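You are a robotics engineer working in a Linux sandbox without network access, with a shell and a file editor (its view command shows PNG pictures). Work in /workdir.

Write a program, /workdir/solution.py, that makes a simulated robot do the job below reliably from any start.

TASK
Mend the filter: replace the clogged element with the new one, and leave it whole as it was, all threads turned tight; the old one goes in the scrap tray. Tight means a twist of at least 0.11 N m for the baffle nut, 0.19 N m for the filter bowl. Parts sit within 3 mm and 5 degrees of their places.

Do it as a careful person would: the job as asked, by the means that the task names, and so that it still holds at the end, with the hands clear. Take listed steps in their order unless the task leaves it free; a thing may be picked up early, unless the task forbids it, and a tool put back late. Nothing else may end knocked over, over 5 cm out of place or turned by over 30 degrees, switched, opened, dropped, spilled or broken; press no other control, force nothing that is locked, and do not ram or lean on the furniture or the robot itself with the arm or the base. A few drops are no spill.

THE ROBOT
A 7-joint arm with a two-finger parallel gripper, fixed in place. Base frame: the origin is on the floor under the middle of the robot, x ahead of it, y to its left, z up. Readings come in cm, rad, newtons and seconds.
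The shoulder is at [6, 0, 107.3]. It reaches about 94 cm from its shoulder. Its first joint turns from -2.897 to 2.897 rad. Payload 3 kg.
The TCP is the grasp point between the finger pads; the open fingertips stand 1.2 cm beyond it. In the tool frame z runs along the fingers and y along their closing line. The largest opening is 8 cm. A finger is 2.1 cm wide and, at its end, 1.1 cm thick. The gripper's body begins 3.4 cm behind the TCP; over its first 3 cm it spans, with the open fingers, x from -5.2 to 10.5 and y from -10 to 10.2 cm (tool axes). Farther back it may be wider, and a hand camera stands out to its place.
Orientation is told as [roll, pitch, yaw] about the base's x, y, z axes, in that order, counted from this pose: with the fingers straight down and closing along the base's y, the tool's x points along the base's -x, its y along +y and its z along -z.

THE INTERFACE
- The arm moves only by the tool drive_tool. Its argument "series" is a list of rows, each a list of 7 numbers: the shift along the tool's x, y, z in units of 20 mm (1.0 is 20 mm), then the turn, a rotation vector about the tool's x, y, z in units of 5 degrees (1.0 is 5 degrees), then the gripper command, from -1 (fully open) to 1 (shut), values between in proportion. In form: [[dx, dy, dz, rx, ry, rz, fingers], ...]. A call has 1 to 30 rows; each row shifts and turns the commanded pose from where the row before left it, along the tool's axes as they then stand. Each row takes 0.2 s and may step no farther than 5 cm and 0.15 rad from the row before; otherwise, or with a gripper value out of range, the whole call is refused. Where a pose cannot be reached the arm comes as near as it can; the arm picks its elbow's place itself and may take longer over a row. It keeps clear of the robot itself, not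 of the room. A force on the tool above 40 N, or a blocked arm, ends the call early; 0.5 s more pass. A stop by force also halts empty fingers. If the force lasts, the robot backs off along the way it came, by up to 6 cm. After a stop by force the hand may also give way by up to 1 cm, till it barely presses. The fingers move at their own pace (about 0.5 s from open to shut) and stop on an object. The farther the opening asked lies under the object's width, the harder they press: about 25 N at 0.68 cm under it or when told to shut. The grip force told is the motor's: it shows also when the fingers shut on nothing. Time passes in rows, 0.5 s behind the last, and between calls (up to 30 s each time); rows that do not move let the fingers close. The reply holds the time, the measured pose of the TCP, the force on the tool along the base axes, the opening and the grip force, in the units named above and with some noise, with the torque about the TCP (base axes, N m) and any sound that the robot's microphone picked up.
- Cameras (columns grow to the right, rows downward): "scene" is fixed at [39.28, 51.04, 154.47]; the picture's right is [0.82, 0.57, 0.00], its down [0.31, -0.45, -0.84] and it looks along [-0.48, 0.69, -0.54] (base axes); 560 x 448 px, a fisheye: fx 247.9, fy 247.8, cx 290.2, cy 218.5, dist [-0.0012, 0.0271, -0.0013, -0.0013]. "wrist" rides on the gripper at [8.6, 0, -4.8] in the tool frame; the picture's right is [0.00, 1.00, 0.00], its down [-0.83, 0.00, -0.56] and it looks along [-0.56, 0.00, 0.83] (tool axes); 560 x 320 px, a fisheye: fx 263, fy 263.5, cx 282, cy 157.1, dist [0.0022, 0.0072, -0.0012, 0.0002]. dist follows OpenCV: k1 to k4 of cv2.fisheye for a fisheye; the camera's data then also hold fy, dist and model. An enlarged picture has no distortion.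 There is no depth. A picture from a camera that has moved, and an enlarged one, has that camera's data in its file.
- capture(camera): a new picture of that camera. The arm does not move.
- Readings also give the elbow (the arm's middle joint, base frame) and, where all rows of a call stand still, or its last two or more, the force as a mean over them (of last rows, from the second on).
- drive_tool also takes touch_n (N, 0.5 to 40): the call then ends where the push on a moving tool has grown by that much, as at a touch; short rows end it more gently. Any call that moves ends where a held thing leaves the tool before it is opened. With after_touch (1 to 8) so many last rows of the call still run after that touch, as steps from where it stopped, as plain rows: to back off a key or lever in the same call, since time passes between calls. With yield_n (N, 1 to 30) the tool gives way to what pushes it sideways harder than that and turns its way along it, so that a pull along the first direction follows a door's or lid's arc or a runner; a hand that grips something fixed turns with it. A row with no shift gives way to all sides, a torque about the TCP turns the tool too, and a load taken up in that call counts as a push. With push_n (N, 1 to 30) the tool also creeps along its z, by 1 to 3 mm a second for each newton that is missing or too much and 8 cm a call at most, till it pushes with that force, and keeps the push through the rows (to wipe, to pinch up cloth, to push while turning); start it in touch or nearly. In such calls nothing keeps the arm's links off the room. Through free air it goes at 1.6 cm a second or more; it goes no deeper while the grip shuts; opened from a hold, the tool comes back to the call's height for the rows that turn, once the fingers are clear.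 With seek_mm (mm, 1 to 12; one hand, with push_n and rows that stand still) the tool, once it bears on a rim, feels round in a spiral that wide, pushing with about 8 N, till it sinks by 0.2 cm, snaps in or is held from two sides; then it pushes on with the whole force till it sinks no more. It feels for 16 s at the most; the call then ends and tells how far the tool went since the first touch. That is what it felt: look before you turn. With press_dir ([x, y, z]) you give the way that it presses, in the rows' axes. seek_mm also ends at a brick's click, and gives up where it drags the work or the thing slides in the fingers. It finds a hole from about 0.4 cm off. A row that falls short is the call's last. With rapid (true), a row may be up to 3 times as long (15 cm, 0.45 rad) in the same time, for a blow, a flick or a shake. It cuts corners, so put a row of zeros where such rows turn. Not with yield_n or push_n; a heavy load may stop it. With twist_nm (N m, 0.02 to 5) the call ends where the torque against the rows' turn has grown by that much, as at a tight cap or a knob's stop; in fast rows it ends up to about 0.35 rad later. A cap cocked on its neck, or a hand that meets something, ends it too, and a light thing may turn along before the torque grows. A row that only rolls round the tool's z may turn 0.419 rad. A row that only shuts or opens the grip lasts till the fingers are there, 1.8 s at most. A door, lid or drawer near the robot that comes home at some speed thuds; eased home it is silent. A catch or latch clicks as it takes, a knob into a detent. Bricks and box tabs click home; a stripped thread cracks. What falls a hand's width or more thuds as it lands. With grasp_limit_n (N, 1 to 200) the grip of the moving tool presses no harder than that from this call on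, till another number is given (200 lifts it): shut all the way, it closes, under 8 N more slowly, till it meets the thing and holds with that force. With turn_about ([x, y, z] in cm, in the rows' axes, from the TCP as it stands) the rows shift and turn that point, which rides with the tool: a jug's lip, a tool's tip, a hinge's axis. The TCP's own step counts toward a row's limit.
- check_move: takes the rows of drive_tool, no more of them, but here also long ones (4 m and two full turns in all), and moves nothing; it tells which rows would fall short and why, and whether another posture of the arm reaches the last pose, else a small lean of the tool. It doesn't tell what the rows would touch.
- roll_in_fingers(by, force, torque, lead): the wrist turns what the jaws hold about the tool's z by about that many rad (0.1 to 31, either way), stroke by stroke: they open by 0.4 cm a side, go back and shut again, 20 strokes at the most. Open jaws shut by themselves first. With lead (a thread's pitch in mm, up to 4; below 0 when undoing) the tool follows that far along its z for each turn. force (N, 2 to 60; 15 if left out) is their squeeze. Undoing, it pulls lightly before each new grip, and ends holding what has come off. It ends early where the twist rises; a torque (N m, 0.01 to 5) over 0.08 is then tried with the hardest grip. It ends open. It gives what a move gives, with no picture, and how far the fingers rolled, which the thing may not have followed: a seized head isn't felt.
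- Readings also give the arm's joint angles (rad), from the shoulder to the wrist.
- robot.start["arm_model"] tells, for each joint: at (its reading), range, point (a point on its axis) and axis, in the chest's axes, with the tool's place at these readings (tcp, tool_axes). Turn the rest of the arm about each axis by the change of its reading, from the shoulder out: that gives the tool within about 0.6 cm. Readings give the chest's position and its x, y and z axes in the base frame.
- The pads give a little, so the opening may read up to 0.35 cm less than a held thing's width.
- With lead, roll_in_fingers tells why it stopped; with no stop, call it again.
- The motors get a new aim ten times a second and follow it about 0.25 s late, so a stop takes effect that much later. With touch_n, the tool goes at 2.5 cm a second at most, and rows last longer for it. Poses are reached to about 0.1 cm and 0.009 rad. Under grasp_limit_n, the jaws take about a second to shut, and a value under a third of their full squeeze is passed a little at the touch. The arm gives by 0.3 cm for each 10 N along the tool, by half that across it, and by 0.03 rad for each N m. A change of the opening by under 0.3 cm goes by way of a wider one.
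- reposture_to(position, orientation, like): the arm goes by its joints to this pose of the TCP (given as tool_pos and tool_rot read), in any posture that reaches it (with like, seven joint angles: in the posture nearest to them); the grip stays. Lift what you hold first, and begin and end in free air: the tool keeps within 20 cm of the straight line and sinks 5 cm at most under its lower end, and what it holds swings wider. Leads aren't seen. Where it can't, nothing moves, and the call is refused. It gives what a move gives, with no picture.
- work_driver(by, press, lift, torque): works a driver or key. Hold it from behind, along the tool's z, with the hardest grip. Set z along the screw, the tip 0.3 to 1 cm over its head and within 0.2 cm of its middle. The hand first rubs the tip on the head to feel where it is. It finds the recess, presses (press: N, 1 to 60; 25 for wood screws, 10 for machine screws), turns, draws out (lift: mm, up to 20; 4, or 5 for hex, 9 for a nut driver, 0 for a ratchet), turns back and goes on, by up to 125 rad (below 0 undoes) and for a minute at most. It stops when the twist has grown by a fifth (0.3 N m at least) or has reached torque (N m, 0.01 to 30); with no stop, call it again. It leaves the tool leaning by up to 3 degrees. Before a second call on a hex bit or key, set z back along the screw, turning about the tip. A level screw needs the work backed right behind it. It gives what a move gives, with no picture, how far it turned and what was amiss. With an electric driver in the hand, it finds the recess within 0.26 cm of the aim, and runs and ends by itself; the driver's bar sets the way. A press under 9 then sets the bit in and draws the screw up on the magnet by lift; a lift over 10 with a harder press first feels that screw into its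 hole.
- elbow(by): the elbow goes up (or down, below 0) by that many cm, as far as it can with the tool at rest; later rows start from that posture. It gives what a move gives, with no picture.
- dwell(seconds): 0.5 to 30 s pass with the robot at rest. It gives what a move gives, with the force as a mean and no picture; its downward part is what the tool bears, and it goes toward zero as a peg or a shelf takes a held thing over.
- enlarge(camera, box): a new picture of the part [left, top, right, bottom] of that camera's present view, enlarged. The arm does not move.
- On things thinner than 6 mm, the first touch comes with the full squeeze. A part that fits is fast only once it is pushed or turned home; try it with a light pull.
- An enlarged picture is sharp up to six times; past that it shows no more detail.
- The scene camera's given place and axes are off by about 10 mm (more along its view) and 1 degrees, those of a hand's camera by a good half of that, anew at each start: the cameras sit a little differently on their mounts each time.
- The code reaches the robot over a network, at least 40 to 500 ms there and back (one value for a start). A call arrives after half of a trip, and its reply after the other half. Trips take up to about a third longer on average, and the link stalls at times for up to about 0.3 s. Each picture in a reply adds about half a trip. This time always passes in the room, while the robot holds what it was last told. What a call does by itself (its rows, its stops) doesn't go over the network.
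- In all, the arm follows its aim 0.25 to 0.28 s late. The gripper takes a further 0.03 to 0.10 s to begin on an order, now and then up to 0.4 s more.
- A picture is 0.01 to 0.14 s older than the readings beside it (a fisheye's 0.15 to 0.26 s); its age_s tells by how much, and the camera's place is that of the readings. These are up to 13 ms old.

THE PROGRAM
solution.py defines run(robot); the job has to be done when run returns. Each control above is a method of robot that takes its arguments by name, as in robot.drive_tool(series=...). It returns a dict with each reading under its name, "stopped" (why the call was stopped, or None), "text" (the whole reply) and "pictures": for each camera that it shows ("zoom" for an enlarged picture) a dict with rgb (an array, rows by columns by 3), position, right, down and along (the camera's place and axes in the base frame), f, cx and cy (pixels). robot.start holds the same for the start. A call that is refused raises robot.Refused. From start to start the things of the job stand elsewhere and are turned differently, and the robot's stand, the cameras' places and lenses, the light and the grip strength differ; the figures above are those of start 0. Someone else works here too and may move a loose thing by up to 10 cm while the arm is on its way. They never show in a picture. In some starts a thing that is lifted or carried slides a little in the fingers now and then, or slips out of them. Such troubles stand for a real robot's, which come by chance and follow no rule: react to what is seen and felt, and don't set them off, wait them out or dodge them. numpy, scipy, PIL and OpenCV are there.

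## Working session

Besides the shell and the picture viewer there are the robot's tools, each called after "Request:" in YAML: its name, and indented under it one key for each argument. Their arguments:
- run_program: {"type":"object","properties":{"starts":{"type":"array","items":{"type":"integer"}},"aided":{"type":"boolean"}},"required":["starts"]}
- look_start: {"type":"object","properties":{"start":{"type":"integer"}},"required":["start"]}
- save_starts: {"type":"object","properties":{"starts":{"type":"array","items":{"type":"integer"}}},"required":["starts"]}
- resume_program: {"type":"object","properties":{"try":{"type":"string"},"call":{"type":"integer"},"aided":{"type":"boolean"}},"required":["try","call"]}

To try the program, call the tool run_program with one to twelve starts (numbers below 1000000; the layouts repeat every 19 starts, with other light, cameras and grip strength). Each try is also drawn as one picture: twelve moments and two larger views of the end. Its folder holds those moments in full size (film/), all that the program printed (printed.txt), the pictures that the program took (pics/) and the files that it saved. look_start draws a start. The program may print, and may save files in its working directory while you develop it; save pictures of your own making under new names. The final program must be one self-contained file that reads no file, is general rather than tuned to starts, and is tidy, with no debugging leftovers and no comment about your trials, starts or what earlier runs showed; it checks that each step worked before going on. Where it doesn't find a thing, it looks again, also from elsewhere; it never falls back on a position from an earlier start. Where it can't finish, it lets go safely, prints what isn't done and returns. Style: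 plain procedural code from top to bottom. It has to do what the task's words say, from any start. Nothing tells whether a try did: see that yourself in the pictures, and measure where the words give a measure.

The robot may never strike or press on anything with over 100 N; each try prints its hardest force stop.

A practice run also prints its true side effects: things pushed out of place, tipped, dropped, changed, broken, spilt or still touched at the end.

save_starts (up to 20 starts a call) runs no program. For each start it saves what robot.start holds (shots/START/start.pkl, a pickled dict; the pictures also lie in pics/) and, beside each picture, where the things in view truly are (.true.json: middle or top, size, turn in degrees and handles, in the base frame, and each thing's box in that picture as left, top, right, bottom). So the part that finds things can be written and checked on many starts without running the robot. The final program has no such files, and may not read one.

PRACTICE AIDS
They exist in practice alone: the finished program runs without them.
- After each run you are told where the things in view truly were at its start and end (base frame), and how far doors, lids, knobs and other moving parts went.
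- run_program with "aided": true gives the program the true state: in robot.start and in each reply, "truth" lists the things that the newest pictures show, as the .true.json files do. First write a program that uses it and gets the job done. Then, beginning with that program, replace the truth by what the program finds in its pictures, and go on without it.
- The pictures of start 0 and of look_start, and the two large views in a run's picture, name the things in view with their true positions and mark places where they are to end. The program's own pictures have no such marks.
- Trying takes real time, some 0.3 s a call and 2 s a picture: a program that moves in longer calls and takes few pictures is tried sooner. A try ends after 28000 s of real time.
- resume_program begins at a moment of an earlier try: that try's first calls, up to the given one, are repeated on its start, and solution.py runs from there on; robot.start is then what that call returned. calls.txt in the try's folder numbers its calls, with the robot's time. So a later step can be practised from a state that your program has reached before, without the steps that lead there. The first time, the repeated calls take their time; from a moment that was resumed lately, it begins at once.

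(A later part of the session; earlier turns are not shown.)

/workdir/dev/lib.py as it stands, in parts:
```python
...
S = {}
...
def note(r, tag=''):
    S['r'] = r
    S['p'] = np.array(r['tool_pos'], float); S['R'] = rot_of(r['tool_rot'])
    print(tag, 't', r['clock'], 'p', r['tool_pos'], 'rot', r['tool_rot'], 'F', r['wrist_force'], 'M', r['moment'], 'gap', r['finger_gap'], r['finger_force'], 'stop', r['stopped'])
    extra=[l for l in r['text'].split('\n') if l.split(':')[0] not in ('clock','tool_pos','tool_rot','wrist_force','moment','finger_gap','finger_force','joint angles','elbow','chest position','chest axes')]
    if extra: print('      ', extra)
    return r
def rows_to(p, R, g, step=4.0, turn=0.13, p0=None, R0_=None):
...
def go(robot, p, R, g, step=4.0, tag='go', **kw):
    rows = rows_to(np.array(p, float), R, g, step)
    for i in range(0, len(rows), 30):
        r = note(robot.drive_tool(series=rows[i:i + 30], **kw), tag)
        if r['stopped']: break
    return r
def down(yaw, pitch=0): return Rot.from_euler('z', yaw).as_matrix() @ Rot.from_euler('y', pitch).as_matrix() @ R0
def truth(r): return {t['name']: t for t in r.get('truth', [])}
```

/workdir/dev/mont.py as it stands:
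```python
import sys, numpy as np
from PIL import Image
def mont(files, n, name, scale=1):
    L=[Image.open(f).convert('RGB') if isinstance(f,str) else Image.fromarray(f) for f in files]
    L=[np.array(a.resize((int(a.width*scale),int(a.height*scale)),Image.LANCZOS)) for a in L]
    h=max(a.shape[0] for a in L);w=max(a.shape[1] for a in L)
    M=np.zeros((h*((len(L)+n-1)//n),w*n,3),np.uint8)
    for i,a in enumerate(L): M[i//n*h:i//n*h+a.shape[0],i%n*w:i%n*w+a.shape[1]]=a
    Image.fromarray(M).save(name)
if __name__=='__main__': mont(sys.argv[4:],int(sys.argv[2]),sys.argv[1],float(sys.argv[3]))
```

```bash
cd /workdir; grep -v "^clock" runs/004_start0/printed.txt | cut -c1-220; python3 dev/mont.py /tmp/m.png 3 1 $(ls runs/004_start0/pics/*.png | grep -v 000_)
```

```text
 t 0.0 p [-0.02, 43.28, 115.07] rot [0.0, 0.0, 0.002] F [-0.2, 0.3, 0.0] M [0.01, 0.0, 0.04] gap 7.99 0.1 stop None
go t 3.2 p [28.23, 49.37, 100.01] rot [0.002, -0.004, 0.782] F [0.3, 0.0, -0.6] M [0.0, 0.03, 0.0] gap 7.99 0.1 stop None
       ["joints allow a turn about the tool's z of: [1.571, -4.014]"]
go t 7.3 p [28.25, 49.57, 88.41] rot [-0.024, -0.879, 0.791] F [0.0, 0.0, 0.3] M [-0.01, 0.01, 0.02] gap 7.99 0.1 stop None
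       ["joints allow a turn about the tool's z of: [0.0, 0.0]"]
go t 9.7 p [28.36, 49.15, 99.68] rot [0.012, -0.019, 0.805] F [-0.4, 0.8, 0.2] M [0.0, -0.04, -0.01] gap 7.99 0.1 stop None
       ["joints allow a turn about the tool's z of: [1.745, -3.84]"]
go t 11.3 p [38.22, 59.54, 94.92] rot [0.002, 0.002, 0.782] F [0.3, -0.2, 0.4] M [0.09, -0.02, 0.03] gap 7.99 0.1 stop None
       ["joints allow a turn about the tool's z of: [2.269, -4.014]"]
go t 12.9 p [38.32, 59.31, 94.96] rot [0.002, 0.0, 0.78] F [-0.2, 0.5, 0.2] M [0.04, 0.0, -0.04] gap 7.99 0.0 stop None
       ["joints allow a turn about the tool's z of: [2.269, -4.014]"]
go t 17.0 p [38.21, 59.31, 86.1] rot [0.002, 0.001, 0.791] F [0.3, -0.3, 0.7] M [-0.02, 0.0, 0.0] gap 7.99 0.1 stop None
       ["joints allow a turn about the tool's z of: [2.269, -4.363]"]
go t 17.9 p [38.24, 59.42, 86.19] rot [-0.004, 0.002, 0.782] F [0.1, -0.6, -0.2] M [0.03, 0.0, 0.0] gap 7.99 0.0 stop None
       ["joints allow a turn about the tool's z of: [2.269, -4.363]"]
   TRUTH {'name': 'filter bowl', 'centre': [38.2, 59.4, 84.2], 'size': [5.6, 5.6, 9.2], 'yaw': -45.0, 'tilt': 0, 'foot_top_z': [79.6, 88.8]}
shut t 19.8 p [38.2, 59.45, 86.31] rot [-0.003, 0.002, 0.783] F [-0.7, 2.7, -0.2] M [0.0, 0.06, 0.0] gap 4.9 24.8 stop None
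       ['mean force: [-0.73, 1.67, -0.16]', "joints allow a turn about the tool's z of: [2.269, -4.363]"]
   TRUTH {'name': 'filter bowl', 'centre': [38.2, 59.4, 84.2], 'size': [5.6, 5.6, 9.2], 'yaw': -45.0, 'tilt': 0, 'foot_top_z': [79.6, 88.8]}
roll t 37.4 p [38.12, 59.39, 86.38] rot [-0.001, 0.007, -2.368] F [0.0, 0.7, -0.5] M [-0.04, -0.02, -0.01] gap 7.4 0.0 stop None
       ['mean force: [-0.11, 0.03, -0.09]', 'fingers rolled: -3.142', 'strokes: 3']
   TRUTH {'name': 'filter bowl', 'centre': [38.2, 59.4, 84.3], 'size': [5.6, 5.6, 9.2], 'yaw': 136.0, 'tilt': 0, 'foot_top_z': [79.7, 88.9]}
roll t 56.6 p [38.15, 59.39, 86.53] rot [-0.007, 0.007, -2.367] F [-0.4, 0.8, 0.0] M [-0.02, 0.01, -0.03] gap 7.41 0.0 stop None
       ['mean force: [-0.13, -0.04, -0.09]', 'fingers rolled: -3.142', 'strokes: 2']
   TRUTH {'name': 'filter bowl', 'centre': [38.2, 59.4, 84.4], 'size': [5.6, 5.6, 9.2], 'yaw': -44.0, 'tilt': 0, 'foot_top_z': [79.8, 89.0]}
roll t 76.1 p [38.18, 59.43, 86.63] rot [-0.005, 0.007, -2.368] F [0.6, -0.2, -0.8] M [-0.03, -0.04, -0.01] gap 7.4 0.1 stop None
       ['mean force: [0.02, -0.02, 0.2]', 'fingers rolled: -3.142', 'strokes: 2']
   TRUTH {'name': 'filter bowl', 'centre': [38.2, 59.4, 84.5], 'size': [5.6, 5.6, 9.2], 'yaw': 136.0, 'tilt': 0, 'foot_top_z': [79.9, 89.1]}
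roll t 95.8 p [38.15, 59.41, 86.75] rot [-0.007, 0.005, -2.363] F [0.6, 0.2, 0.5] M [-0.02, 0.06, 0.0] gap 7.41 0.0 stop None
       ['mean force: [-0.03, -0.03, -0.16]', 'fingers rolled: -3.142', 'strokes: 2']
   TRUTH {'name': 'filter bowl', 'centre': [38.2, 59.4, 84.6], 'size': [5.6, 5.6, 9.2], 'yaw': -44.0, 'tilt': 0, 'foot_top_z': [80.0, 89.2]}
roll t 114.6 p [38.18, 59.43, 86.85] rot [-0.004, 0.004, -2.351] F [0.4, 0.1, 0.9] M [0.0, 0.02, -0.01] gap 7.4 0.1 stop None
       ['mean force: [0.12, -0.05, 0.15]', 'fingers rolled: -3.142', 'strokes: 2']
   TRUTH {'name': 'filter bowl', 'centre': [38.2, 59.4, 84.7], 'size': [5.6, 5.6, 9.2], 'yaw': 137.0, 'tilt': 0, 'foot_top_z': [80.1, 89.3]}
roll t 134.6 p [38.19, 59.44, 87.0] rot [-0.007, -0.002, -2.351] F [0.4, 0.6, -0.5] M [-0.02, -0.03, 0.02] gap 7.41 0.0 stop None
       ['mean force: [-0.19, 0.13, -0.02]', 'fingers rolled: -3.142', 'strokes: 2']
   TRUTH {'name': 'filter bowl', 'centre': [38.2, 59.4, 84.8], 'size': [5.6, 5.6, 9.2], 'yaw': -43.0, 'tilt': 0, 'foot_top_z': [80.2, 89.4]}
roll t 161.1 p [38.31, 59.56, 87.33] rot [0.004, -0.002, -2.392] F [0.3, 0.1, 0.4] M [0.01, 0.01, -0.01] gap 7.45 0.0 stop None
       ['mean force: [0.02, -0.33, -0.01]', 'fingers rolled: -3.142', 'strokes: 3']
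   TRUTH {'name': 'filter bowl', 'centre': [38.2, 59.4, 84.8], 'size': [5.6, 5.6, 9.2], 'yaw': -41.0, 'tilt': 0, 'foot_top_z': [80.2, 89.4]}
roll t 188.2 p [38.11, 59.34, 87.58] rot [0.007, 0.005, -2.431] F [0.1, 0.9, 1.0] M [0.04, 0.02, 0.04] gap 7.34 0.1 stop None
       ['mean force: [0.03, 0.13, 0.18]', 'fingers rolled: -3.142', 'strokes: 3']
   TRUTH {'name': 'filter bowl', 'centre': [38.2, 59.4, 84.8], 'size': [5.6, 5.6, 9.2], 'yaw': -41.0, 'tilt': 0, 'foot_top_z': [80.2, 89.4]}
   TRUTH {'name': 'filter bowl', 'centre': [38.2, 59.4, 84.8], 'size': [5.6, 5.6, 9.2], 'yaw': -41.0, 'tilt': 0, 'foot_top_z': [80.2, 89.4]}
```

View /tmp/m.png

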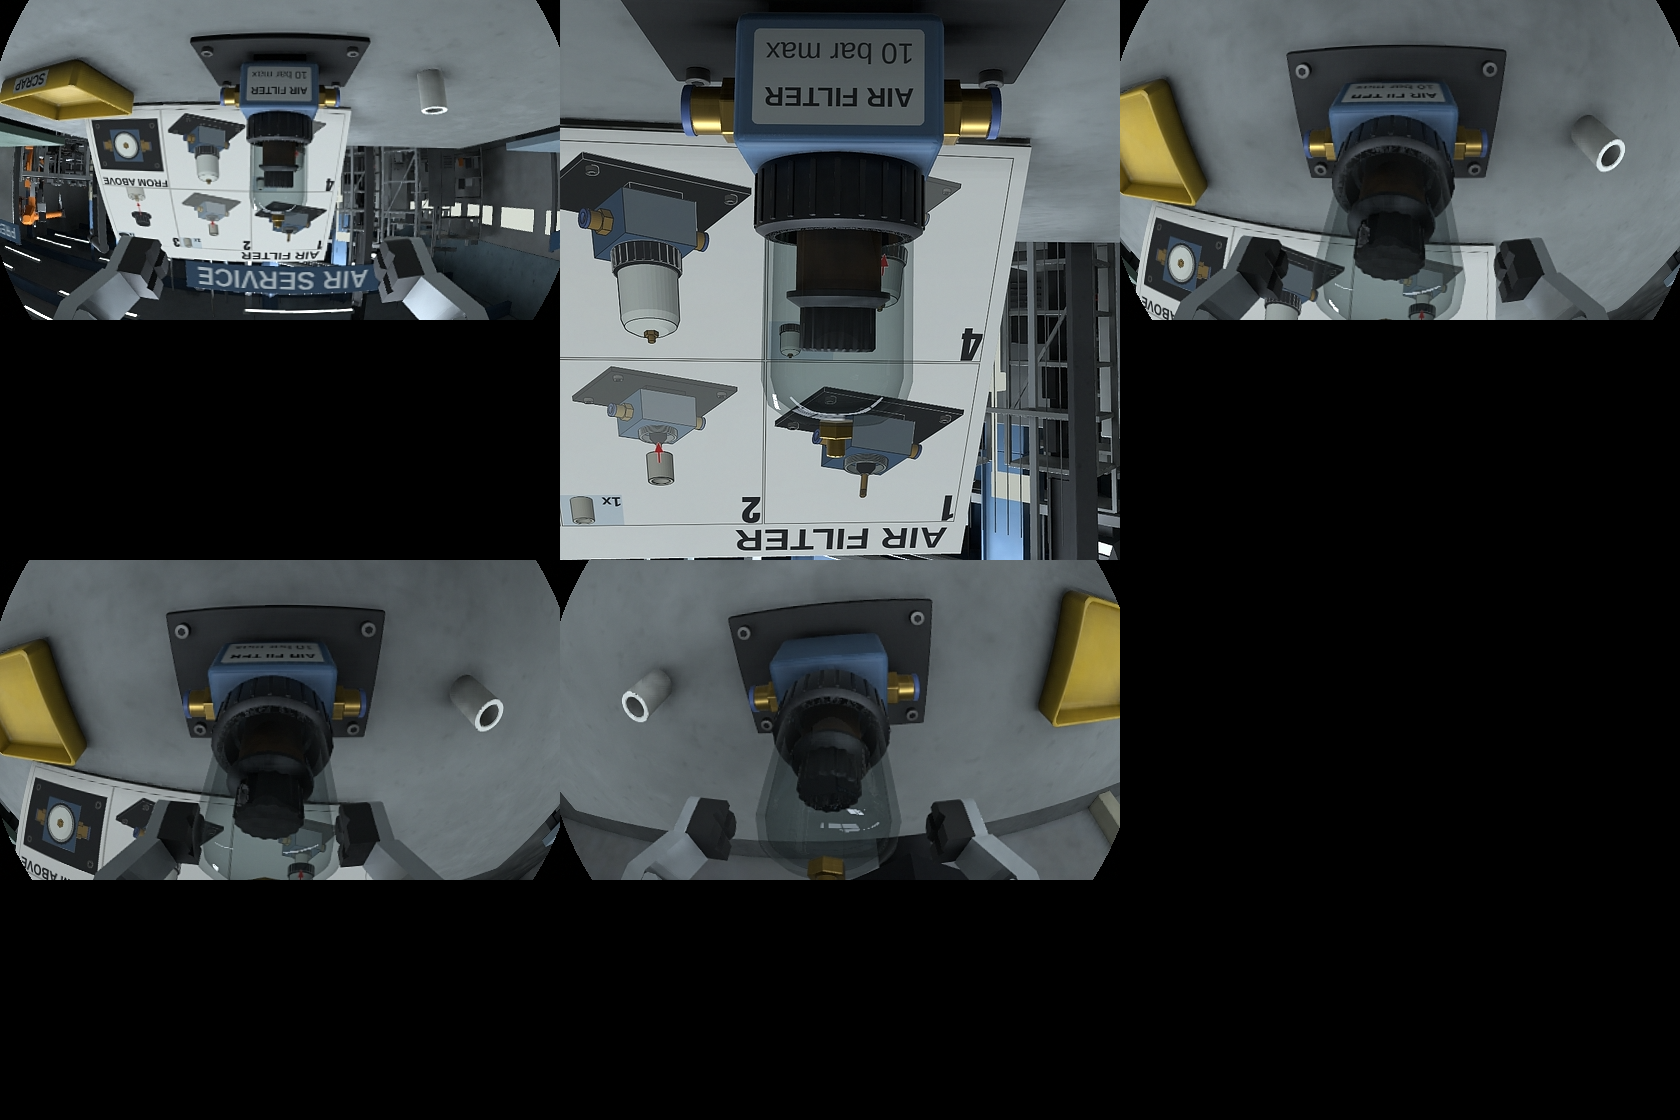

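View /workdir/runs/004_start0/film.png

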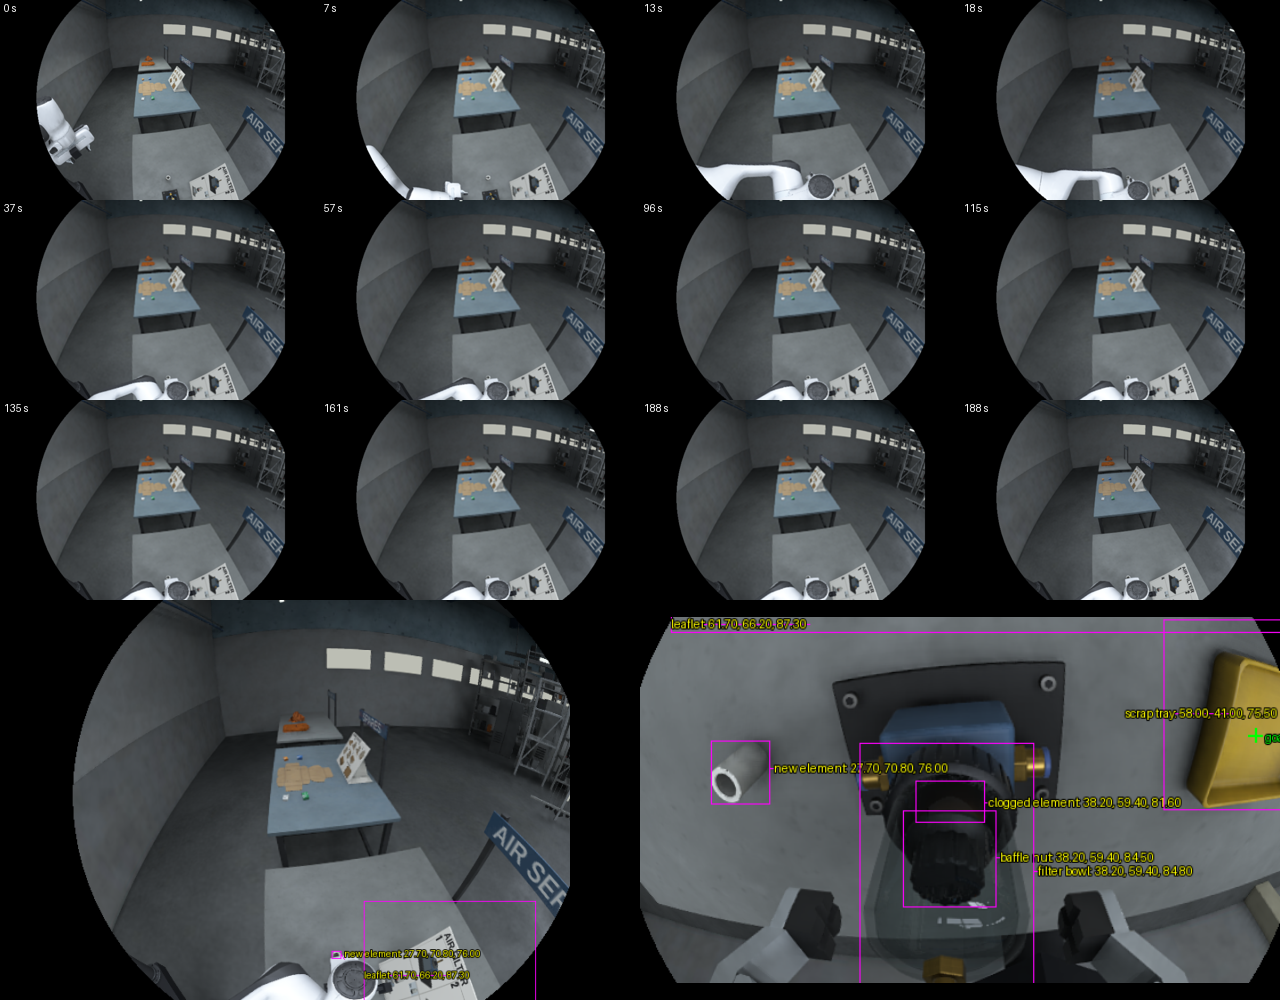

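```bash
cd /workdir; cat runs/004_start0/calls.txt; cat > dev/e3.py <<'EOF'
def tb(r, name='filter bowl'):
    t = truth(r).get(name); print('   TRUTH', t and (t['centre'], t['yaw'], t['tilt']))
def run(robot):
    r = note(robot.start); tb(r)
    c = np.array([38.2, 59.4, 0]); Z = np.array([0, 0, 1.])
    yaw = S['r']['tool_rot'][2]
    r = go(robot, c + 86.6 * Z, down(yaw), -1); tb(r)
    r = note(robot.drive_tool(series=[[0,0,0,0,0,0,1]]*2), 'shut'); tb(r)
    for i in range(4):
        r = note(robot.drive_tool(series=[[0,0,0,0,0,-4,1]]*2), 'turn'); tb(r)
    for i in range(6):
        r = note(robot.drive_tool(series=[[0,0,-0.05,0,0,0,1]]*2+[[0,0,0,0,0,0,1]]*3), 'lift'); tb(r)
    robot.capture(camera='wrist')
EOF
cat dev/lib.py dev/e3.py > solution.py
```

```text
1 3.2 s drive_tool
2 7.3 s drive_tool
3 7.4 s capture
4 7.6 s enlarge
5 9.7 s drive_tool
6 11.3 s drive_tool
7 12.9 s drive_tool
8 17.0 s drive_tool
9 17.9 s drive_tool
10 18.0 s capture
11 19.8 s drive_tool
12 19.9 s capture
13 37.4 s roll_in_fingers
14 56.6 s roll_in_fingers
15 76.1 s roll_in_fingers
16 95.8 s roll_in_fingers
17 114.6 s roll_in_fingers
18 134.6 s roll_in_fingers
19 161.1 s roll_in_fingers
20 188.2 s roll_in_fingers
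21 188.3 s capture
```

Request:
resume_program:
  try: "runs/004_start0"
  call: 18
  aided: true

```text
start 0: the program ran to its end; ended at 152 s after 13 calls; force stops 0; side effects: air bowl is still touched; picture: runs/005_start0/film.png
truly, at the start (base frame, cm): new element middle [27.7, 70.8, 76.0], turned 81.0 degrees; baffle nut middle [38.2, 59.4, 84.5], turned -45.0 degrees; filter bowl middle [38.2, 59.4, 84.2], turned -45.0 degrees; clogged element middle [38.2, 59.4, 81.6], turned -45.0 degrees; scrap tray top [58.0, 41.0, 74.5], turned -45.0 degrees
truly, at the end (base frame, cm): new element middle [27.7, 70.8, 76.0], turned 81.0 degrees; baffle nut middle [38.2, 59.4, 84.5], turned -45.0 degrees; filter bowl middle [38.2, 59.5, 85.1], turned -43.0 degrees; clogged element middle [38.2, 59.4, 81.6], turned -45.0 degrees; scrap tray top [58.0, 41.0, 74.5], turned -45.0 degrees; leaflet middle [61.7, 66.2, 87.3], turned -51.0 degrees; scrap tray middle [58.0, 41.0, 75.5], turned -45.0 degrees
None
       ["joints allow a turn about the tool's z of: [6.283, 0.0]"]
   TRUTH ([38.2, 59.4, 84.8], -41.0, 0)
turn t 141.0 p [38.22, 59.33, 86.63] rot [0.002, 0.002, -0.937] F [-2.5, -3.6, 1.7] M [-0.05, -0.11, -0.08] gap 4.84 23.4 stop None
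       ['out of reach, approached as far as the arm can: row 1 (row 1: joint 7 at its end (1 is at the shoulder); short by 0.1 cm and 0.332 rad)', "joints allow a turn about the tool's z of: [5.76, 0.0]"]
   TRUTH ([38.2, 59.4, 84.8], -41.0, 0)
turn t 141.9 p [38.22, 59.34, 86.63] rot [0.002, 0.002, -0.937] F [-4.5, -3.0, 2.1] M [-0.03, -0.09, -0.09] gap 4.84 23.4 stop None
       ['out of reach, approached as far as the arm can: row 1 (row 1: joint 7 at its end (1 is at the shoulder); short by 0.0 cm and 0.349 rad)', "joints allow a turn about the tool's z of: [5.76, 0.0]"]
   TRUTH ([38.2, 59.4, 84.8], -41.0, 0)
lift t 143.5 p [38.22, 59.33, 86.63] rot [0.002, 0.002, -0.937] F [-3.3, -2.3, -1.9] M [0.03, -0.11, -0.09] gap 4.84 23.0 stop None
       ['mean force: [-2.93, -2.15, -1.84]', "joints allow a turn about the tool's z of: [5.76, 0.0]"]
   TRUTH ([38.2, 59.4, 84.8], -41.0, 0)
lift t 145.2 p [38.24, 59.36, 86.87] rot [0.002, 0.004, -0.937] F [0.5, -0.8, -0.5] M [-0.02, -0.03, 0.01] gap 4.84 24.1 stop None
       ['mean force: [-0.02, -0.03, -0.93]', "joints allow a turn about the tool's z of: [5.76, 0.0]"]
   TRUTH ([38.2, 59.4, 85.0], -41.0, 0)
lift t 146.8 p [38.35, 59.36, 87.11] rot [0.002, 0.004, -0.937] F [1.1, 0.0, -1.0] M [-0.02, 0.03, -0.03] gap 4.84 23.7 stop None
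       ['mean force: [0.17, 0.0, -0.53]', "joints allow a turn about the tool's z of: [5.76, 0.0]"]
   TRUTH ([38.3, 59.4, 85.3], -41.0, 0)
lift t 148.4 p [38.35, 59.33, 87.3] rot [0.002, 0.004, -0.937] F [0.0, -0.3, -1.5] M [0.0, -0.01, 0.0] gap 4.84 23.4 stop None
       ['mean force: [-0.15, -0.07, -0.39]', "joints allow a turn about the tool's z of: [5.76, 0.0]"]
   TRUTH ([38.3, 59.4, 85.5], -41.0, 0)
lift t 150.6 p [38.26, 59.3, 87.5] rot [-0.002, 0.004, -0.936] F [-3.2, -3.4, -0.3] M [0.03, -0.05, 0.0] gap 4.81 25.1 stop None
       ['mean force: [-2.24, -2.4, -0.39]', "joints allow a turn about the tool's z of: [5.76, 0.0]"]
   TRUTH ([38.2, 59.4, 84.8], -43.0, 0)
lift t 152.2 p [38.36, 59.37, 87.8] rot [-0.002, 0.004, -0.936] F [-0.2, -0.8, -0.7] M [-0.04, -0.01, 0.01] gap 4.81 25.1 stop None
       ['mean force: [-0.36, -0.1, -1.18]', "joints allow a turn about the tool's z of: [5.76, 0.0]"]
   TRUTH ([38.3, 59.5, 85.1], -43.0, 0)
```

```bash
cd /workdir; cut -c1-260 runs/005_start0/printed.txt | head -30;  python3 dev/mont.py /tmp/m.png 3 1.5 $(ls runs/005_start0/pics/*.png | tail -1)
```

```text
 t 134.6 p [38.17, 59.42, 86.97] rot [-0.014, 0.007, -2.356] F [0.3, 0.0, -0.6] M [0.03, 0.0, 0.0] gap 7.39 0.1 stop None
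       ['mean force: [0.01, 0.16, 0.03]', 'fingers rolled: -3.142', 'strokes: 2']
   TRUTH ([38.2, 59.4, 84.8], -44.0, 0)
go t 135.6 p [38.25, 59.44, 86.57] rot [-0.005, 0.005, -2.356] F [0.2, 0.4, -0.5] M [0.01, -0.03, 0.0] gap 8.02 0.1 stop None
       ["joints allow a turn about the tool's z of: [5.411, -1.222]"]
   TRUTH ([38.2, 59.4, 84.8], -44.0, 0)
shut t 137.3 p [38.23, 59.47, 86.58] rot [0.002, 0.002, -2.356] F [-0.8, 0.6, -0.1] M [-0.07, 0.03, -0.03] gap 4.88 25.5 stop None
       ['mean force: [-0.42, 0.6, 0.31]', "joints allow a turn about the tool's z of: [5.411, -1.222]"]
   TRUTH ([38.2, 59.4, 84.8], -44.0, 0)
turn t 138.3 p [38.17, 59.42, 86.63] rot [0.0, 0.004, -1.679] F [-2.9, -0.2, 0.9] M [0.09, 0.02, -0.67] gap 4.82 23.7 stop None
       ["joints allow a turn about the tool's z of: [6.109, -0.524]"]
   TRUTH ([38.2, 59.4, 84.8], -41.0, 0)
turn t 139.8 p [38.23, 59.31, 86.62] rot [0.002, 0.004, -0.963] F [-2.4, -3.0, 2.3] M [-0.05, 0.01, -0.23] gap 4.84 23.9 stop None
       ["joints allow a turn about the tool's z of: [6.283, 0.0]"]
   TRUTH ([38.2, 59.4, 84.8], -41.0, 0)
turn t 141.0 p [38.22, 59.33, 86.63] rot [0.002, 0.002, -0.937] F [-2.5, -3.6, 1.7] M [-0.05, -0.11, -0.08] gap 4.84 23.4 stop None
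       ['out of reach, approached as far as the arm can: row 1 (row 1: joint 7 at its end (1 is at the shoulder); short by 0.1 cm and 0.332 rad)', "joints allow a turn about the tool's z of: [5.76, 0.0]"]
   TRUTH ([38.2, 59.4, 84.8], -41.0, 0)
turn t 141.9 p [38.22, 59.34, 86.63] rot [0.002, 0.002, -0.937] F [-4.5, -3.0, 2.1] M [-0.03, -0.09, -0.09] gap 4.84 23.4 stop None
       ['out of reach, approached as far as the arm can: row 1 (row 1: joint 7 at its end (1 is at the shoulder); short by 0.0 cm and 0.349 rad)', "joints allow a turn about the tool's z of: [5.76, 0.0]"]
   TRUTH ([38.2, 59.4, 84.8], -41.0, 0)
lift t 143.5 p [38.22, 59.33, 86.63] rot [0.002, 0.002, -0.937] F [-3.3, -2.3, -1.9] M [0.03, -0.11, -0.09] gap 4.84 23.0 stop None
       ['mean force: [-2.93, -2.15, -1.84]', "joints allow a turn about the tool's z of: [5.76, 0.0]"]
   TRUTH ([38.2, 59.4, 84.8], -41.0, 0)
lift t 145.2 p [38.24, 59.36, 86.87] rot [0.002, 0.004, -0.937] F [0.5, -0.8, -0.5] M [-0.02, -0.03, 0.01] gap 4.84 24.1 stop None
       ['mean force: [-0.02, -0.03, -0.93]', "joints allow a turn about the tool's z of: [5.76, 0.0]"]
   TRUTH ([38.2, 59.4, 85.0], -41.0, 0)
lift t 146.8 p [38.35, 59.36, 87.11] rot [0.002, 0.004, -0.937] F [1.1, 0.0, -1.0] M [-0.02, 0.03, -0.03] gap 4.84 23.7 stop None
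       ['mean force: [0.17, 0.0, -0.53]', "joints allow a turn about the tool's z of: [5.76, 0.0]"]
   TRUTH ([38.3, 59.4, 85.3], -41.0, 0)
```

View /tmp/m.png

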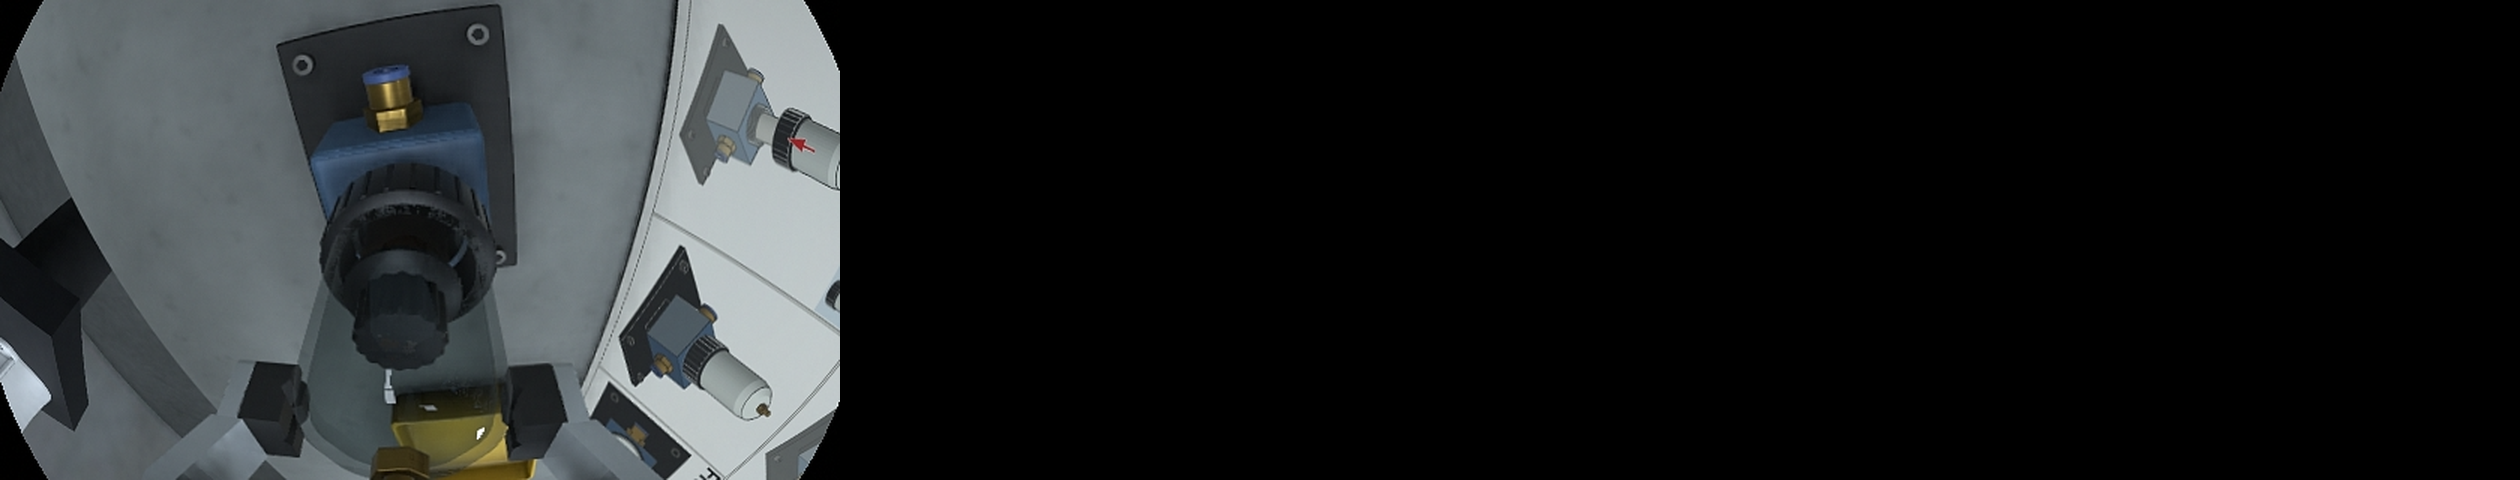

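```bash
cd /workdir; sed -i 's/^def note(r, tag=.*/def note(r, tag=""):/' dev/lib.py; python3 - <<'EOF'
s=open('dev/lib.py').read()
s=s.replace("S = {}\n","S = {}\nLOG = open('log.txt','w')\ndef print(*a): LOG.write(' '.join(map(str,a))+'\\n'); LOG.flush()\n")
s=s.replace("'chest axes')]","'chest axes',\"joints allow a turn about the tool's z of\")]")
s=s.replace("print(tag, 't', r['clock'], 'p', r['tool_pos'], 'rot', r['tool_rot'], 'F', r['wrist_force'], 'M', r['moment'], 'gap', r['finger_gap'], r['finger_force'], 'stop', r['stopped'])\n","")
s=s.replace("        extra=","    extra=")
s=s.replace("if extra: print('      ', extra)","print(tag, r['clock'], 'p', *r['tool_pos'], 'r', *r['tool_rot'], 'F', *r['wrist_force'], 'M', *r['moment'], 'g', r['finger_gap'], r['finger_force'], r['stopped'] or '', *extra)")
s+='''
def tb(r, name='filter bowl'):
    t = truth(r).get(name); print('      TRUTH', name, t and (t['centre'], t['yaw'], t['tilt']))
Z = np.array([0, 0, 1.])
'''
open('dev/lib.py','w').write(s)
EOF
cat > dev/e4.py <<'EOF'
def run(robot):
    r = note(robot.start)
    c = np.array([38.2, 59.4, 0]); yaw = np.radians(45)
    go(robot, c + 100 * Z, down(yaw), -1)
    for i in range(4): note(robot.drive_tool(series=[[0,0,0,0,0,0,-1]]), 'zero')
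    for i in range(3): note(robot.dwell(seconds=0.5), 'dwell')
    r = robot.capture(camera='wrist'); print(list(r.keys()))
    for i in range(8): note(robot.drive_tool(series=[[0,0,(-1)**i,0,0,0,-1]]), 'z2')
    for i in range(8): note(robot.drive_tool(series=[[0.01,0,0,0,0,0,-1]]), 'x.02')
    for i in range(6): note(robot.drive_tool(series=[[0,(-1)**i,0,0,0,0,-1]]+[[0,0,0,0,0,0,-1]]*5), 'y2+still')
    for i in range(6): note(robot.drive_tool(series=[[0,0,0,0,0,4.5*(-1)**i,-1]]*4), 'turn')
    for g in (0, 0.5, 1): note(robot.drive_tool(series=[[0,0,0,0,0,0,g]]), 'grip')
    robot.capture(camera='wrist')
    note(robot.drive_tool(series=[[0,0,0,0,0,0,0]]), 'grip')
    robot.enlarge(camera='wrist', box=[180, 200, 380, 320])
EOF
cat dev/lib.py dev/e4.py > solution.py
```

```text
(no output)
```

Request:
run_program:
  starts: [0]
  aided: true

```text
start 0: the program ran to its end; ended at 47 s after 43 calls; force stops 0; side effects: none; picture: runs/006_start0/film.png
truly, at the start (base frame, cm): new element middle [27.7, 70.8, 76.0], turned 81.0 degrees; baffle nut middle [38.2, 59.4, 84.5], turned -45.0 degrees; filter bowl middle [38.2, 59.4, 84.2], turned -45.0 degrees; clogged element middle [38.2, 59.4, 81.6], turned -45.0 degrees; scrap tray top [58.0, 41.0, 74.5], turned -45.0 degrees
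truly, at the end (base frame, cm): new element middle [27.7, 70.8, 76.0], turned 81.0 degrees; baffle nut middle [38.2, 59.4, 84.5], turned -45.0 degrees; filter bowl middle [38.2, 59.4, 84.2], turned -45.0 degrees; clogged element middle [38.2, 59.4, 81.6], turned -45.0 degrees; scrap tray top [58.0, 41.0, 74.5], turned -45.0 degrees; leaflet middle [61.7, 66.2, 87.3], turned -51.0 degrees; scrap tray middle [58.0, 41.0, 75.5], turned -45.0 degrees
```

```bash
cd /workdir; d=$(ls -d runs/* | tail -1); find $d -name log.txt; cat $(find $d -name log.txt) | cut -c1-150; python3 dev/mont.py /tmp/m.png 2 1.3 $(ls $d/pics/*.png | tail -2)
```

```text
runs/006_start0/log.txt
 0.0 p -0.02 43.28 115.07 r 0.0 0.0 0.002 F -0.2 0.3 0.0 M 0.01 0.0 0.04 g 7.99 0.1 
go 3.0 p 38.33 59.39 99.93 r -0.001 0.0 0.786 F 0.0 0.2 0.0 M -0.01 0.01 -0.01 g 7.99 0.1 
zero 3.8 p 38.3 59.34 99.88 r -0.004 -0.002 0.782 F 1.0 0.6 -0.1 M -0.01 0.01 0.02 g 7.99 0.1  mean force: [-0.01, 0.04, 0.1]
zero 4.6 p 38.3 59.34 99.88 r -0.004 -0.002 0.782 F 0.8 -0.4 0.6 M 0.03 -0.03 -0.02 g 7.99 0.0  mean force: [0.12, -0.13, -0.24]
zero 5.5 p 38.3 59.34 99.88 r -0.004 -0.002 0.782 F -0.1 -0.1 -0.1 M -0.02 -0.02 0.04 g 7.99 0.1  mean force: [0.32, 0.05, -0.09]
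zero 6.3 p 38.3 59.34 99.88 r -0.004 -0.002 0.782 F -0.7 -0.5 0.2 M 0.04 -0.02 0.01 g 7.99 0.0  mean force: [-0.42, -0.46, 0.15]
dwell 7.4 p 38.3 59.34 99.88 r -0.004 -0.002 0.782 F 0.5 1.9 -0.6 M -0.03 -0.04 0.0 g 7.99 0.1  mean force: [0.2, -0.18, 0.1]
dwell 8.5 p 38.3 59.34 99.88 r -0.004 -0.002 0.782 F -1.1 -0.3 0.8 M -0.04 0.01 0.0 g 7.99 0.0  mean force: [0.1, 0.11, 0.01]
dwell 9.7 p 38.3 59.34 99.88 r -0.004 -0.002 0.782 F -0.1 -0.8 0.0 M -0.01 0.01 -0.01 g 7.99 0.1  mean force: [-0.23, 0.0, -0.27]
['stopped', 'text', 'taken', 'truth', 'pictures']
z2 10.7 p 38.23 59.31 97.76 r -0.004 -0.002 0.78 F 0.1 -1.2 0.9 M -0.01 0.0 -0.02 g 7.99 0.0 
z2 11.5 p 38.25 59.33 99.86 r -0.004 -0.002 0.782 F 0.5 0.5 -0.9 M 0.0 -0.01 0.01 g 7.99 0.0 
z2 12.3 p 38.22 59.46 98.01 r -0.004 -0.004 0.78 F 0.1 0.2 0.3 M -0.03 -0.02 -0.03 g 7.99 0.0 
z2 13.1 p 38.23 59.32 99.92 r -0.002 0.002 0.782 F -0.5 0.3 -0.3 M 0.01 -0.02 0.04 g 7.99 0.1 
z2 13.9 p 38.28 59.38 97.96 r 0.0 0.002 0.782 F -0.3 0.0 -0.2 M -0.04 -0.02 -0.01 g 7.99 0.1 
z2 14.8 p 38.26 59.35 99.8 r -0.002 0.002 0.782 F 0.5 0.5 -0.3 M -0.03 0.0 0.03 g 7.99 0.0 
z2 15.6 p 38.18 59.36 97.85 r 0.0 0.002 0.782 F -0.3 -0.3 0.0 M 0.0 0.0 0.0 g 7.99 0.0 
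z2 16.4 p 38.24 59.32 99.81 r -0.002 0.002 0.782 F -0.3 -0.2 0.7 M -0.01 -0.06 -0.01 g 7.99 0.1 
x.02 17.2 p 38.25 59.38 99.85 r 0.0 0.002 0.782 F 0.6 -0.8 1.5 M 0.03 0.01 0.02 g 7.99 0.0 
x.02 18.0 p 38.25 59.37 99.85 r 0.0 0.002 0.782 F 1.5 -0.1 0.2 M 0.03 -0.02 -0.03 g 7.99 0.1 
x.02 18.9 p 38.3 59.28 99.95 r 0.0 0.002 0.782 F 0.8 -0.1 0.6 M -0.01 0.05 0.02 g 7.99 0.0 
x.02 19.7 p 38.22 59.23 99.98 r 0.0 0.002 0.782 F -0.4 -0.4 -0.3 M -0.03 -0.02 -0.01 g 7.99 0.0 
x.02 20.5 p 38.22 59.23 99.98 r 0.0 0.002 0.782 F -0.5 -0.9 0.8 M 0.03 -0.02 -0.03 g 7.99 0.1 
x.02 21.4 p 38.14 59.18 99.96 r 0.0 0.002 0.782 F -0.3 -0.5 -0.1 M 0.0 0.0 0.03 g 7.99 0.2 
x.02 22.2 p 38.14 59.17 99.95 r 0.0 0.002 0.782 F 0.0 -1.3 0.0 M 0.01 0.01 -0.01 g 7.99 0.0 
x.02 23.0 p 38.12 59.19 100.04 r 0.0 0.002 0.782 F 0.4 0.1 0.0 M 0.02 0.0 0.03 g 7.99 0.2 
y2+still 24.9 p 36.64 60.63 100.02 r 0.0 0.002 0.782 F 0.6 0.4 1.0 M 0.04 -0.02 0.01 g 7.99 0.0  mean force: [-0.13, 0.3, 0.15]
y2+still 26.7 p 38.13 59.2 99.97 r 0.0 0.002 0.782 F -0.1 0.1 -0.7 M -0.01 0.0 -0.03 g 7.99 0.0  mean force: [0.06, -0.25, 0.01]
y2+still 28.5 p 36.81 60.52 99.88 r 0.0 0.002 0.782 F 1.1 0.1 0.0 M 0.01 0.01 -0.01 g 7.99 0.0  mean force: [-0.05, -0.12, -0.18]
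y2+still 30.3 p 38.17 59.17 99.89 r 0.0 0.002 0.782 F 0.0 0.1 -0.4 M 0.01 0.0 0.01 g 7.99 0.2  mean force: [0.23, -0.19, -0.08]
y2+still 32.1 p 36.74 60.61 100.06 r 0.0 0.002 0.782 F -0.6 -0.5 -0.4 M -0.05 -0.01 0.01 g 7.99 0.1  mean force: [-0.14, 0.25, 0.15]
y2+still 34.0 p 38.17 59.27 100.02 r 0.0 0.002 0.782 F -1.2 0.3 -0.9 M -0.02 0.02 -0.02 g 7.99 0.0  mean force: [0.01, -0.28, -0.1]
turn 35.4 p 38.15 59.25 99.99 r 0.003 0.004 -0.794 F -0.2 0.6 0.8 M 0.0 -0.01 0.01 g 7.99 0.1 
turn 36.8 p 38.08 59.27 99.85 r 0.0 0.002 0.796 F 1.0 0.8 0.0 M -0.02 -0.02 -0.01 g 7.99 0.1 
turn 38.2 p 38.18 59.15 99.98 r 0.002 0.003 -0.794 F 0.6 0.0 0.1 M -0.01 -0.02 0.03 g 7.99 0.0 
turn 39.6 p 38.06 59.18 99.96 r 0.002 0.004 0.794 F 0.6 -0.2 -0.4 M 0.04 -0.03 -0.01 g 7.99 0.1 
turn 41.1 p 38.21 59.22 99.96 r 0.0 0.0 -0.794 F 0.1 0.3 0.2 M 0.04 0.05 0.01 g 7.99 0.0 
turn 42.5 p 38.15 59.33 99.91 r -0.001 0.002 0.792 F -0.6 0.8 0.2 M -0.01 -0.02 -0.03 g 7.99 0.1 
grip 43.5 p 38.17 59.29 99.9 r -0.002 0.001 0.787 F 0.7 1.3 0.2 M -0.02 -0.01 -0.02 g 3.97 0.0  mean force: [0.04, 0.02, -0.08]
grip 44.5 p 38.17 59.3 99.9 r -0.002 0.001 0.787 F 0.4 0.3 0.6 M -0.02 -0.03 0.0 g 2.0 0.1  mean force: [-0.17, 0.05, 0.26]
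grip 45.5 p 38.17 59.3 99.9 r -0.002 0.001 0.787 F 0.1 0.1 -1.1 M 0.0 -0.01 -0.02 g 0.0 19.8  mean force: [0.21, 0.09, -0.47]
grip 46.8 p 38.17 59.29 99.9 r -0.002 0.001 0.787 F 0.3 0.3 0.7 M 0.0 -0.02 0.02 g 4.04 0.1  mean force: [0.32, 0.33, 0.02]
```

View /tmp/m.png

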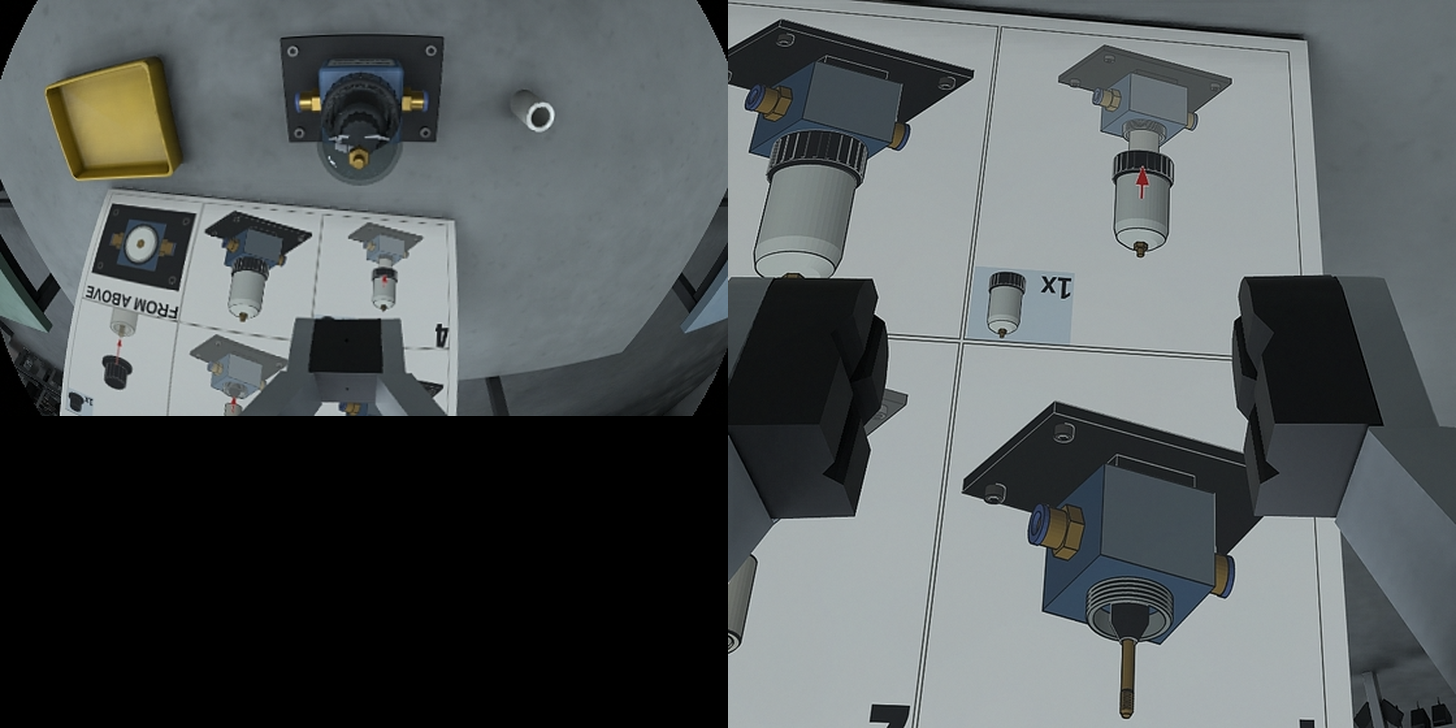

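```bash
cd /workdir; cat > dev/lib2.py <<'EOF'
# commanded-pose tracking
def sync(): S['cp'], S['cR'] = S['p'].copy(), S['R'].copy()
def drive(robot, rows, tag='', **kw):
    r = note(robot.drive_tool(series=rows, **kw), tag)
    for row in rows:
        S['cp'] = S['cp'] + S['cR'] @ np.array(row[:3]) * 2
        S['cR'] = S['cR'] @ Rot.from_rotvec(np.radians(np.array(row[3:6]) * 5)).as_matrix()
    S['g'] = rows[-1][6]
    if r['stopped'] or 'push_n' in kw or np.linalg.norm(S['cp'] - S['p']) > 0.5: sync()
    return r
def mv(robot, p, R=None, g=None, step=4.0, turn=0.13, still=0, tag='mv', **kw):
    R = S['cR'] if R is None else R; g = S['g'] if g is None else g
    rows = rows_to(np.array(p, float), R, g, step, turn, S['cp'], S['cR']) + [[0]*6+[g]] * still
    for i in range(0, len(rows), 30):
        r = drive(robot, rows[i:i + 30], tag, **kw)
        if r['stopped']: break
    return r
def grip(robot, g, **kw): return drive(robot, [[0]*6+[g]]*3, 'grip', **kw)
def gap(w): return 1 - w / 4
def spin(robot, a, dz=0, rate=0.4, tag='spin', **kw):
    n = int(np.ceil(abs(a) / rate))
    return drive(robot, [[0, 0, -dz / n / 2, 0, 0, -np.degrees(a / n) / 5, S['g']]] * n, tag, **kw)
def yaw_now(y0): return (S['r']['tool_rot'][2] - y0 + np.pi) % (2*np.pi) - np.pi
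EOF
cat > dev/e5.py <<'EOF'
def undo(robot, c, z, y0, name, width, pitch, twist):
    for k in range(16):
        a = yaw_now(y0)
        if abs(a + 1.55) > .1: spin(robot, -1.55 - a, tag='back')
        mv(robot, c + z * Z, down(y0 - 1.55))
        grip(robot, 1)
        r = spin(robot, 3.1, pitch / 2, rate=0.3, **({'twist_nm': twist} if k else {})); tb(r, name)
        z += pitch / 2 * (yaw_now(y0) + 1.55) / 3.1
        if r['stopped']:
            r = mv(robot, S['cp'] + .6 * Z, step=0.1, touch_n=8, tag='pull'); tb(r, name)
            if not r['stopped']: return z
        grip(robot, gap(width + 1.5))
def run(robot):
    r = note(robot.start); sync(); S['g'] = -1
    T = truth(robot.start)
    c = np.array(T['filter bowl']['centre']); y0 = np.radians(T['filter bowl']['yaw'] + 90); c[2] = 0
    u = np.array([np.cos(y0), np.sin(y0), 0]); v = np.array([-u[1], u[0], 0])
    mv(robot, c + 98 * Z, down(y0))
    mv(robot, c + 86.0 * Z, step=2)
    z = undo(robot, c, 86.0, y0, 'filter bowl', 5.0, 0.2, 0.15)
    r = mv(robot, c + (z + 7) * Z, step=1); tb(r)
    spin(robot, -yaw_now(y0))
    robot.capture(camera='wrist')
    b = c - 14 * u - 8 * v
    r = mv(robot, b + (z + 7) * Z, down(y0)); tb(r)
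    r = mv(robot, b + (z - 4.5) * Z); tb(r)
    robot.capture(camera='wrist')
    r = mv(robot, b + (z - 8) * Z, step=0.3, touch_n=3); tb(r)
    r = grip(robot, -1); tb(r)
    robot.capture(camera='wrist')
    mv(robot, b + 94 * Z)
    robot.capture(camera='wrist')
    mv(robot, c + 94 * Z)
    robot.capture(camera='wrist')
    mv(robot, c + 85.2 * Z, step=2)
    robot.capture(camera='wrist')
    z = undo(robot, c, 85.2, y0, 'baffle nut', 2.5, 0.1, 0.1)
    r = mv(robot, c + (z + 3) * Z, step=1); tb(r, 'baffle nut')
    spin(robot, -yaw_now(y0))
    robot.capture(camera='wrist')
    robot.enlarge(camera='wrist', box=[200, 100, 360, 320])
EOF
cat dev/lib.py dev/lib2.py dev/e5.py > solution.py
```

```text
(no output)
```

Request:
run_program:
  starts: [3]
  aided: true

```text
start 3: the program crashed; ended at 155 s after 82 calls; force stops 0; side effects: none; picture: runs/007_start3/film.png
truly, at the start (base frame, cm): new element middle [30.9, 56.3, 76.0], turned -117.0 degrees; baffle nut middle [45.3, 52.3, 84.5], turned -45.0 degrees; filter bowl middle [45.3, 52.3, 84.2], turned -45.0 degrees; clogged element middle [45.3, 52.3, 81.6], turned -45.0 degrees; scrap tray top [65.1, 33.9, 74.5], turned -45.0 degrees; scrap tray middle [65.1, 33.9, 75.5], turned -45.0 degrees
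truly, at the end (base frame, cm): new element middle [30.9, 56.3, 76.0], turned -117.0 degrees; baffle nut middle [45.3, 52.3, 84.5], turned -45.0 degrees; filter bowl middle [45.3, 52.3, 84.8], turned -79.0 degrees; clogged element middle [45.3, 52.3, 81.6], turned -45.0 degrees; scrap tray top [65.1, 33.9, 74.5], turned -45.0 degrees; scrap tray middle [65.1, 33.9, 75.5], turned -45.0 degrees; leaflet middle [65.5, 81.7, 87.3], turned -39.0 degrees
Traceback (most recent call last):
  File "solution.py", line 78, in run
    r = mv(robot, c + (z + 7) * Z, step=1); tb(r)
                       ~~^~~
TypeError: unsupported operand type(s) for +: 'NoneType' and 'int'
```

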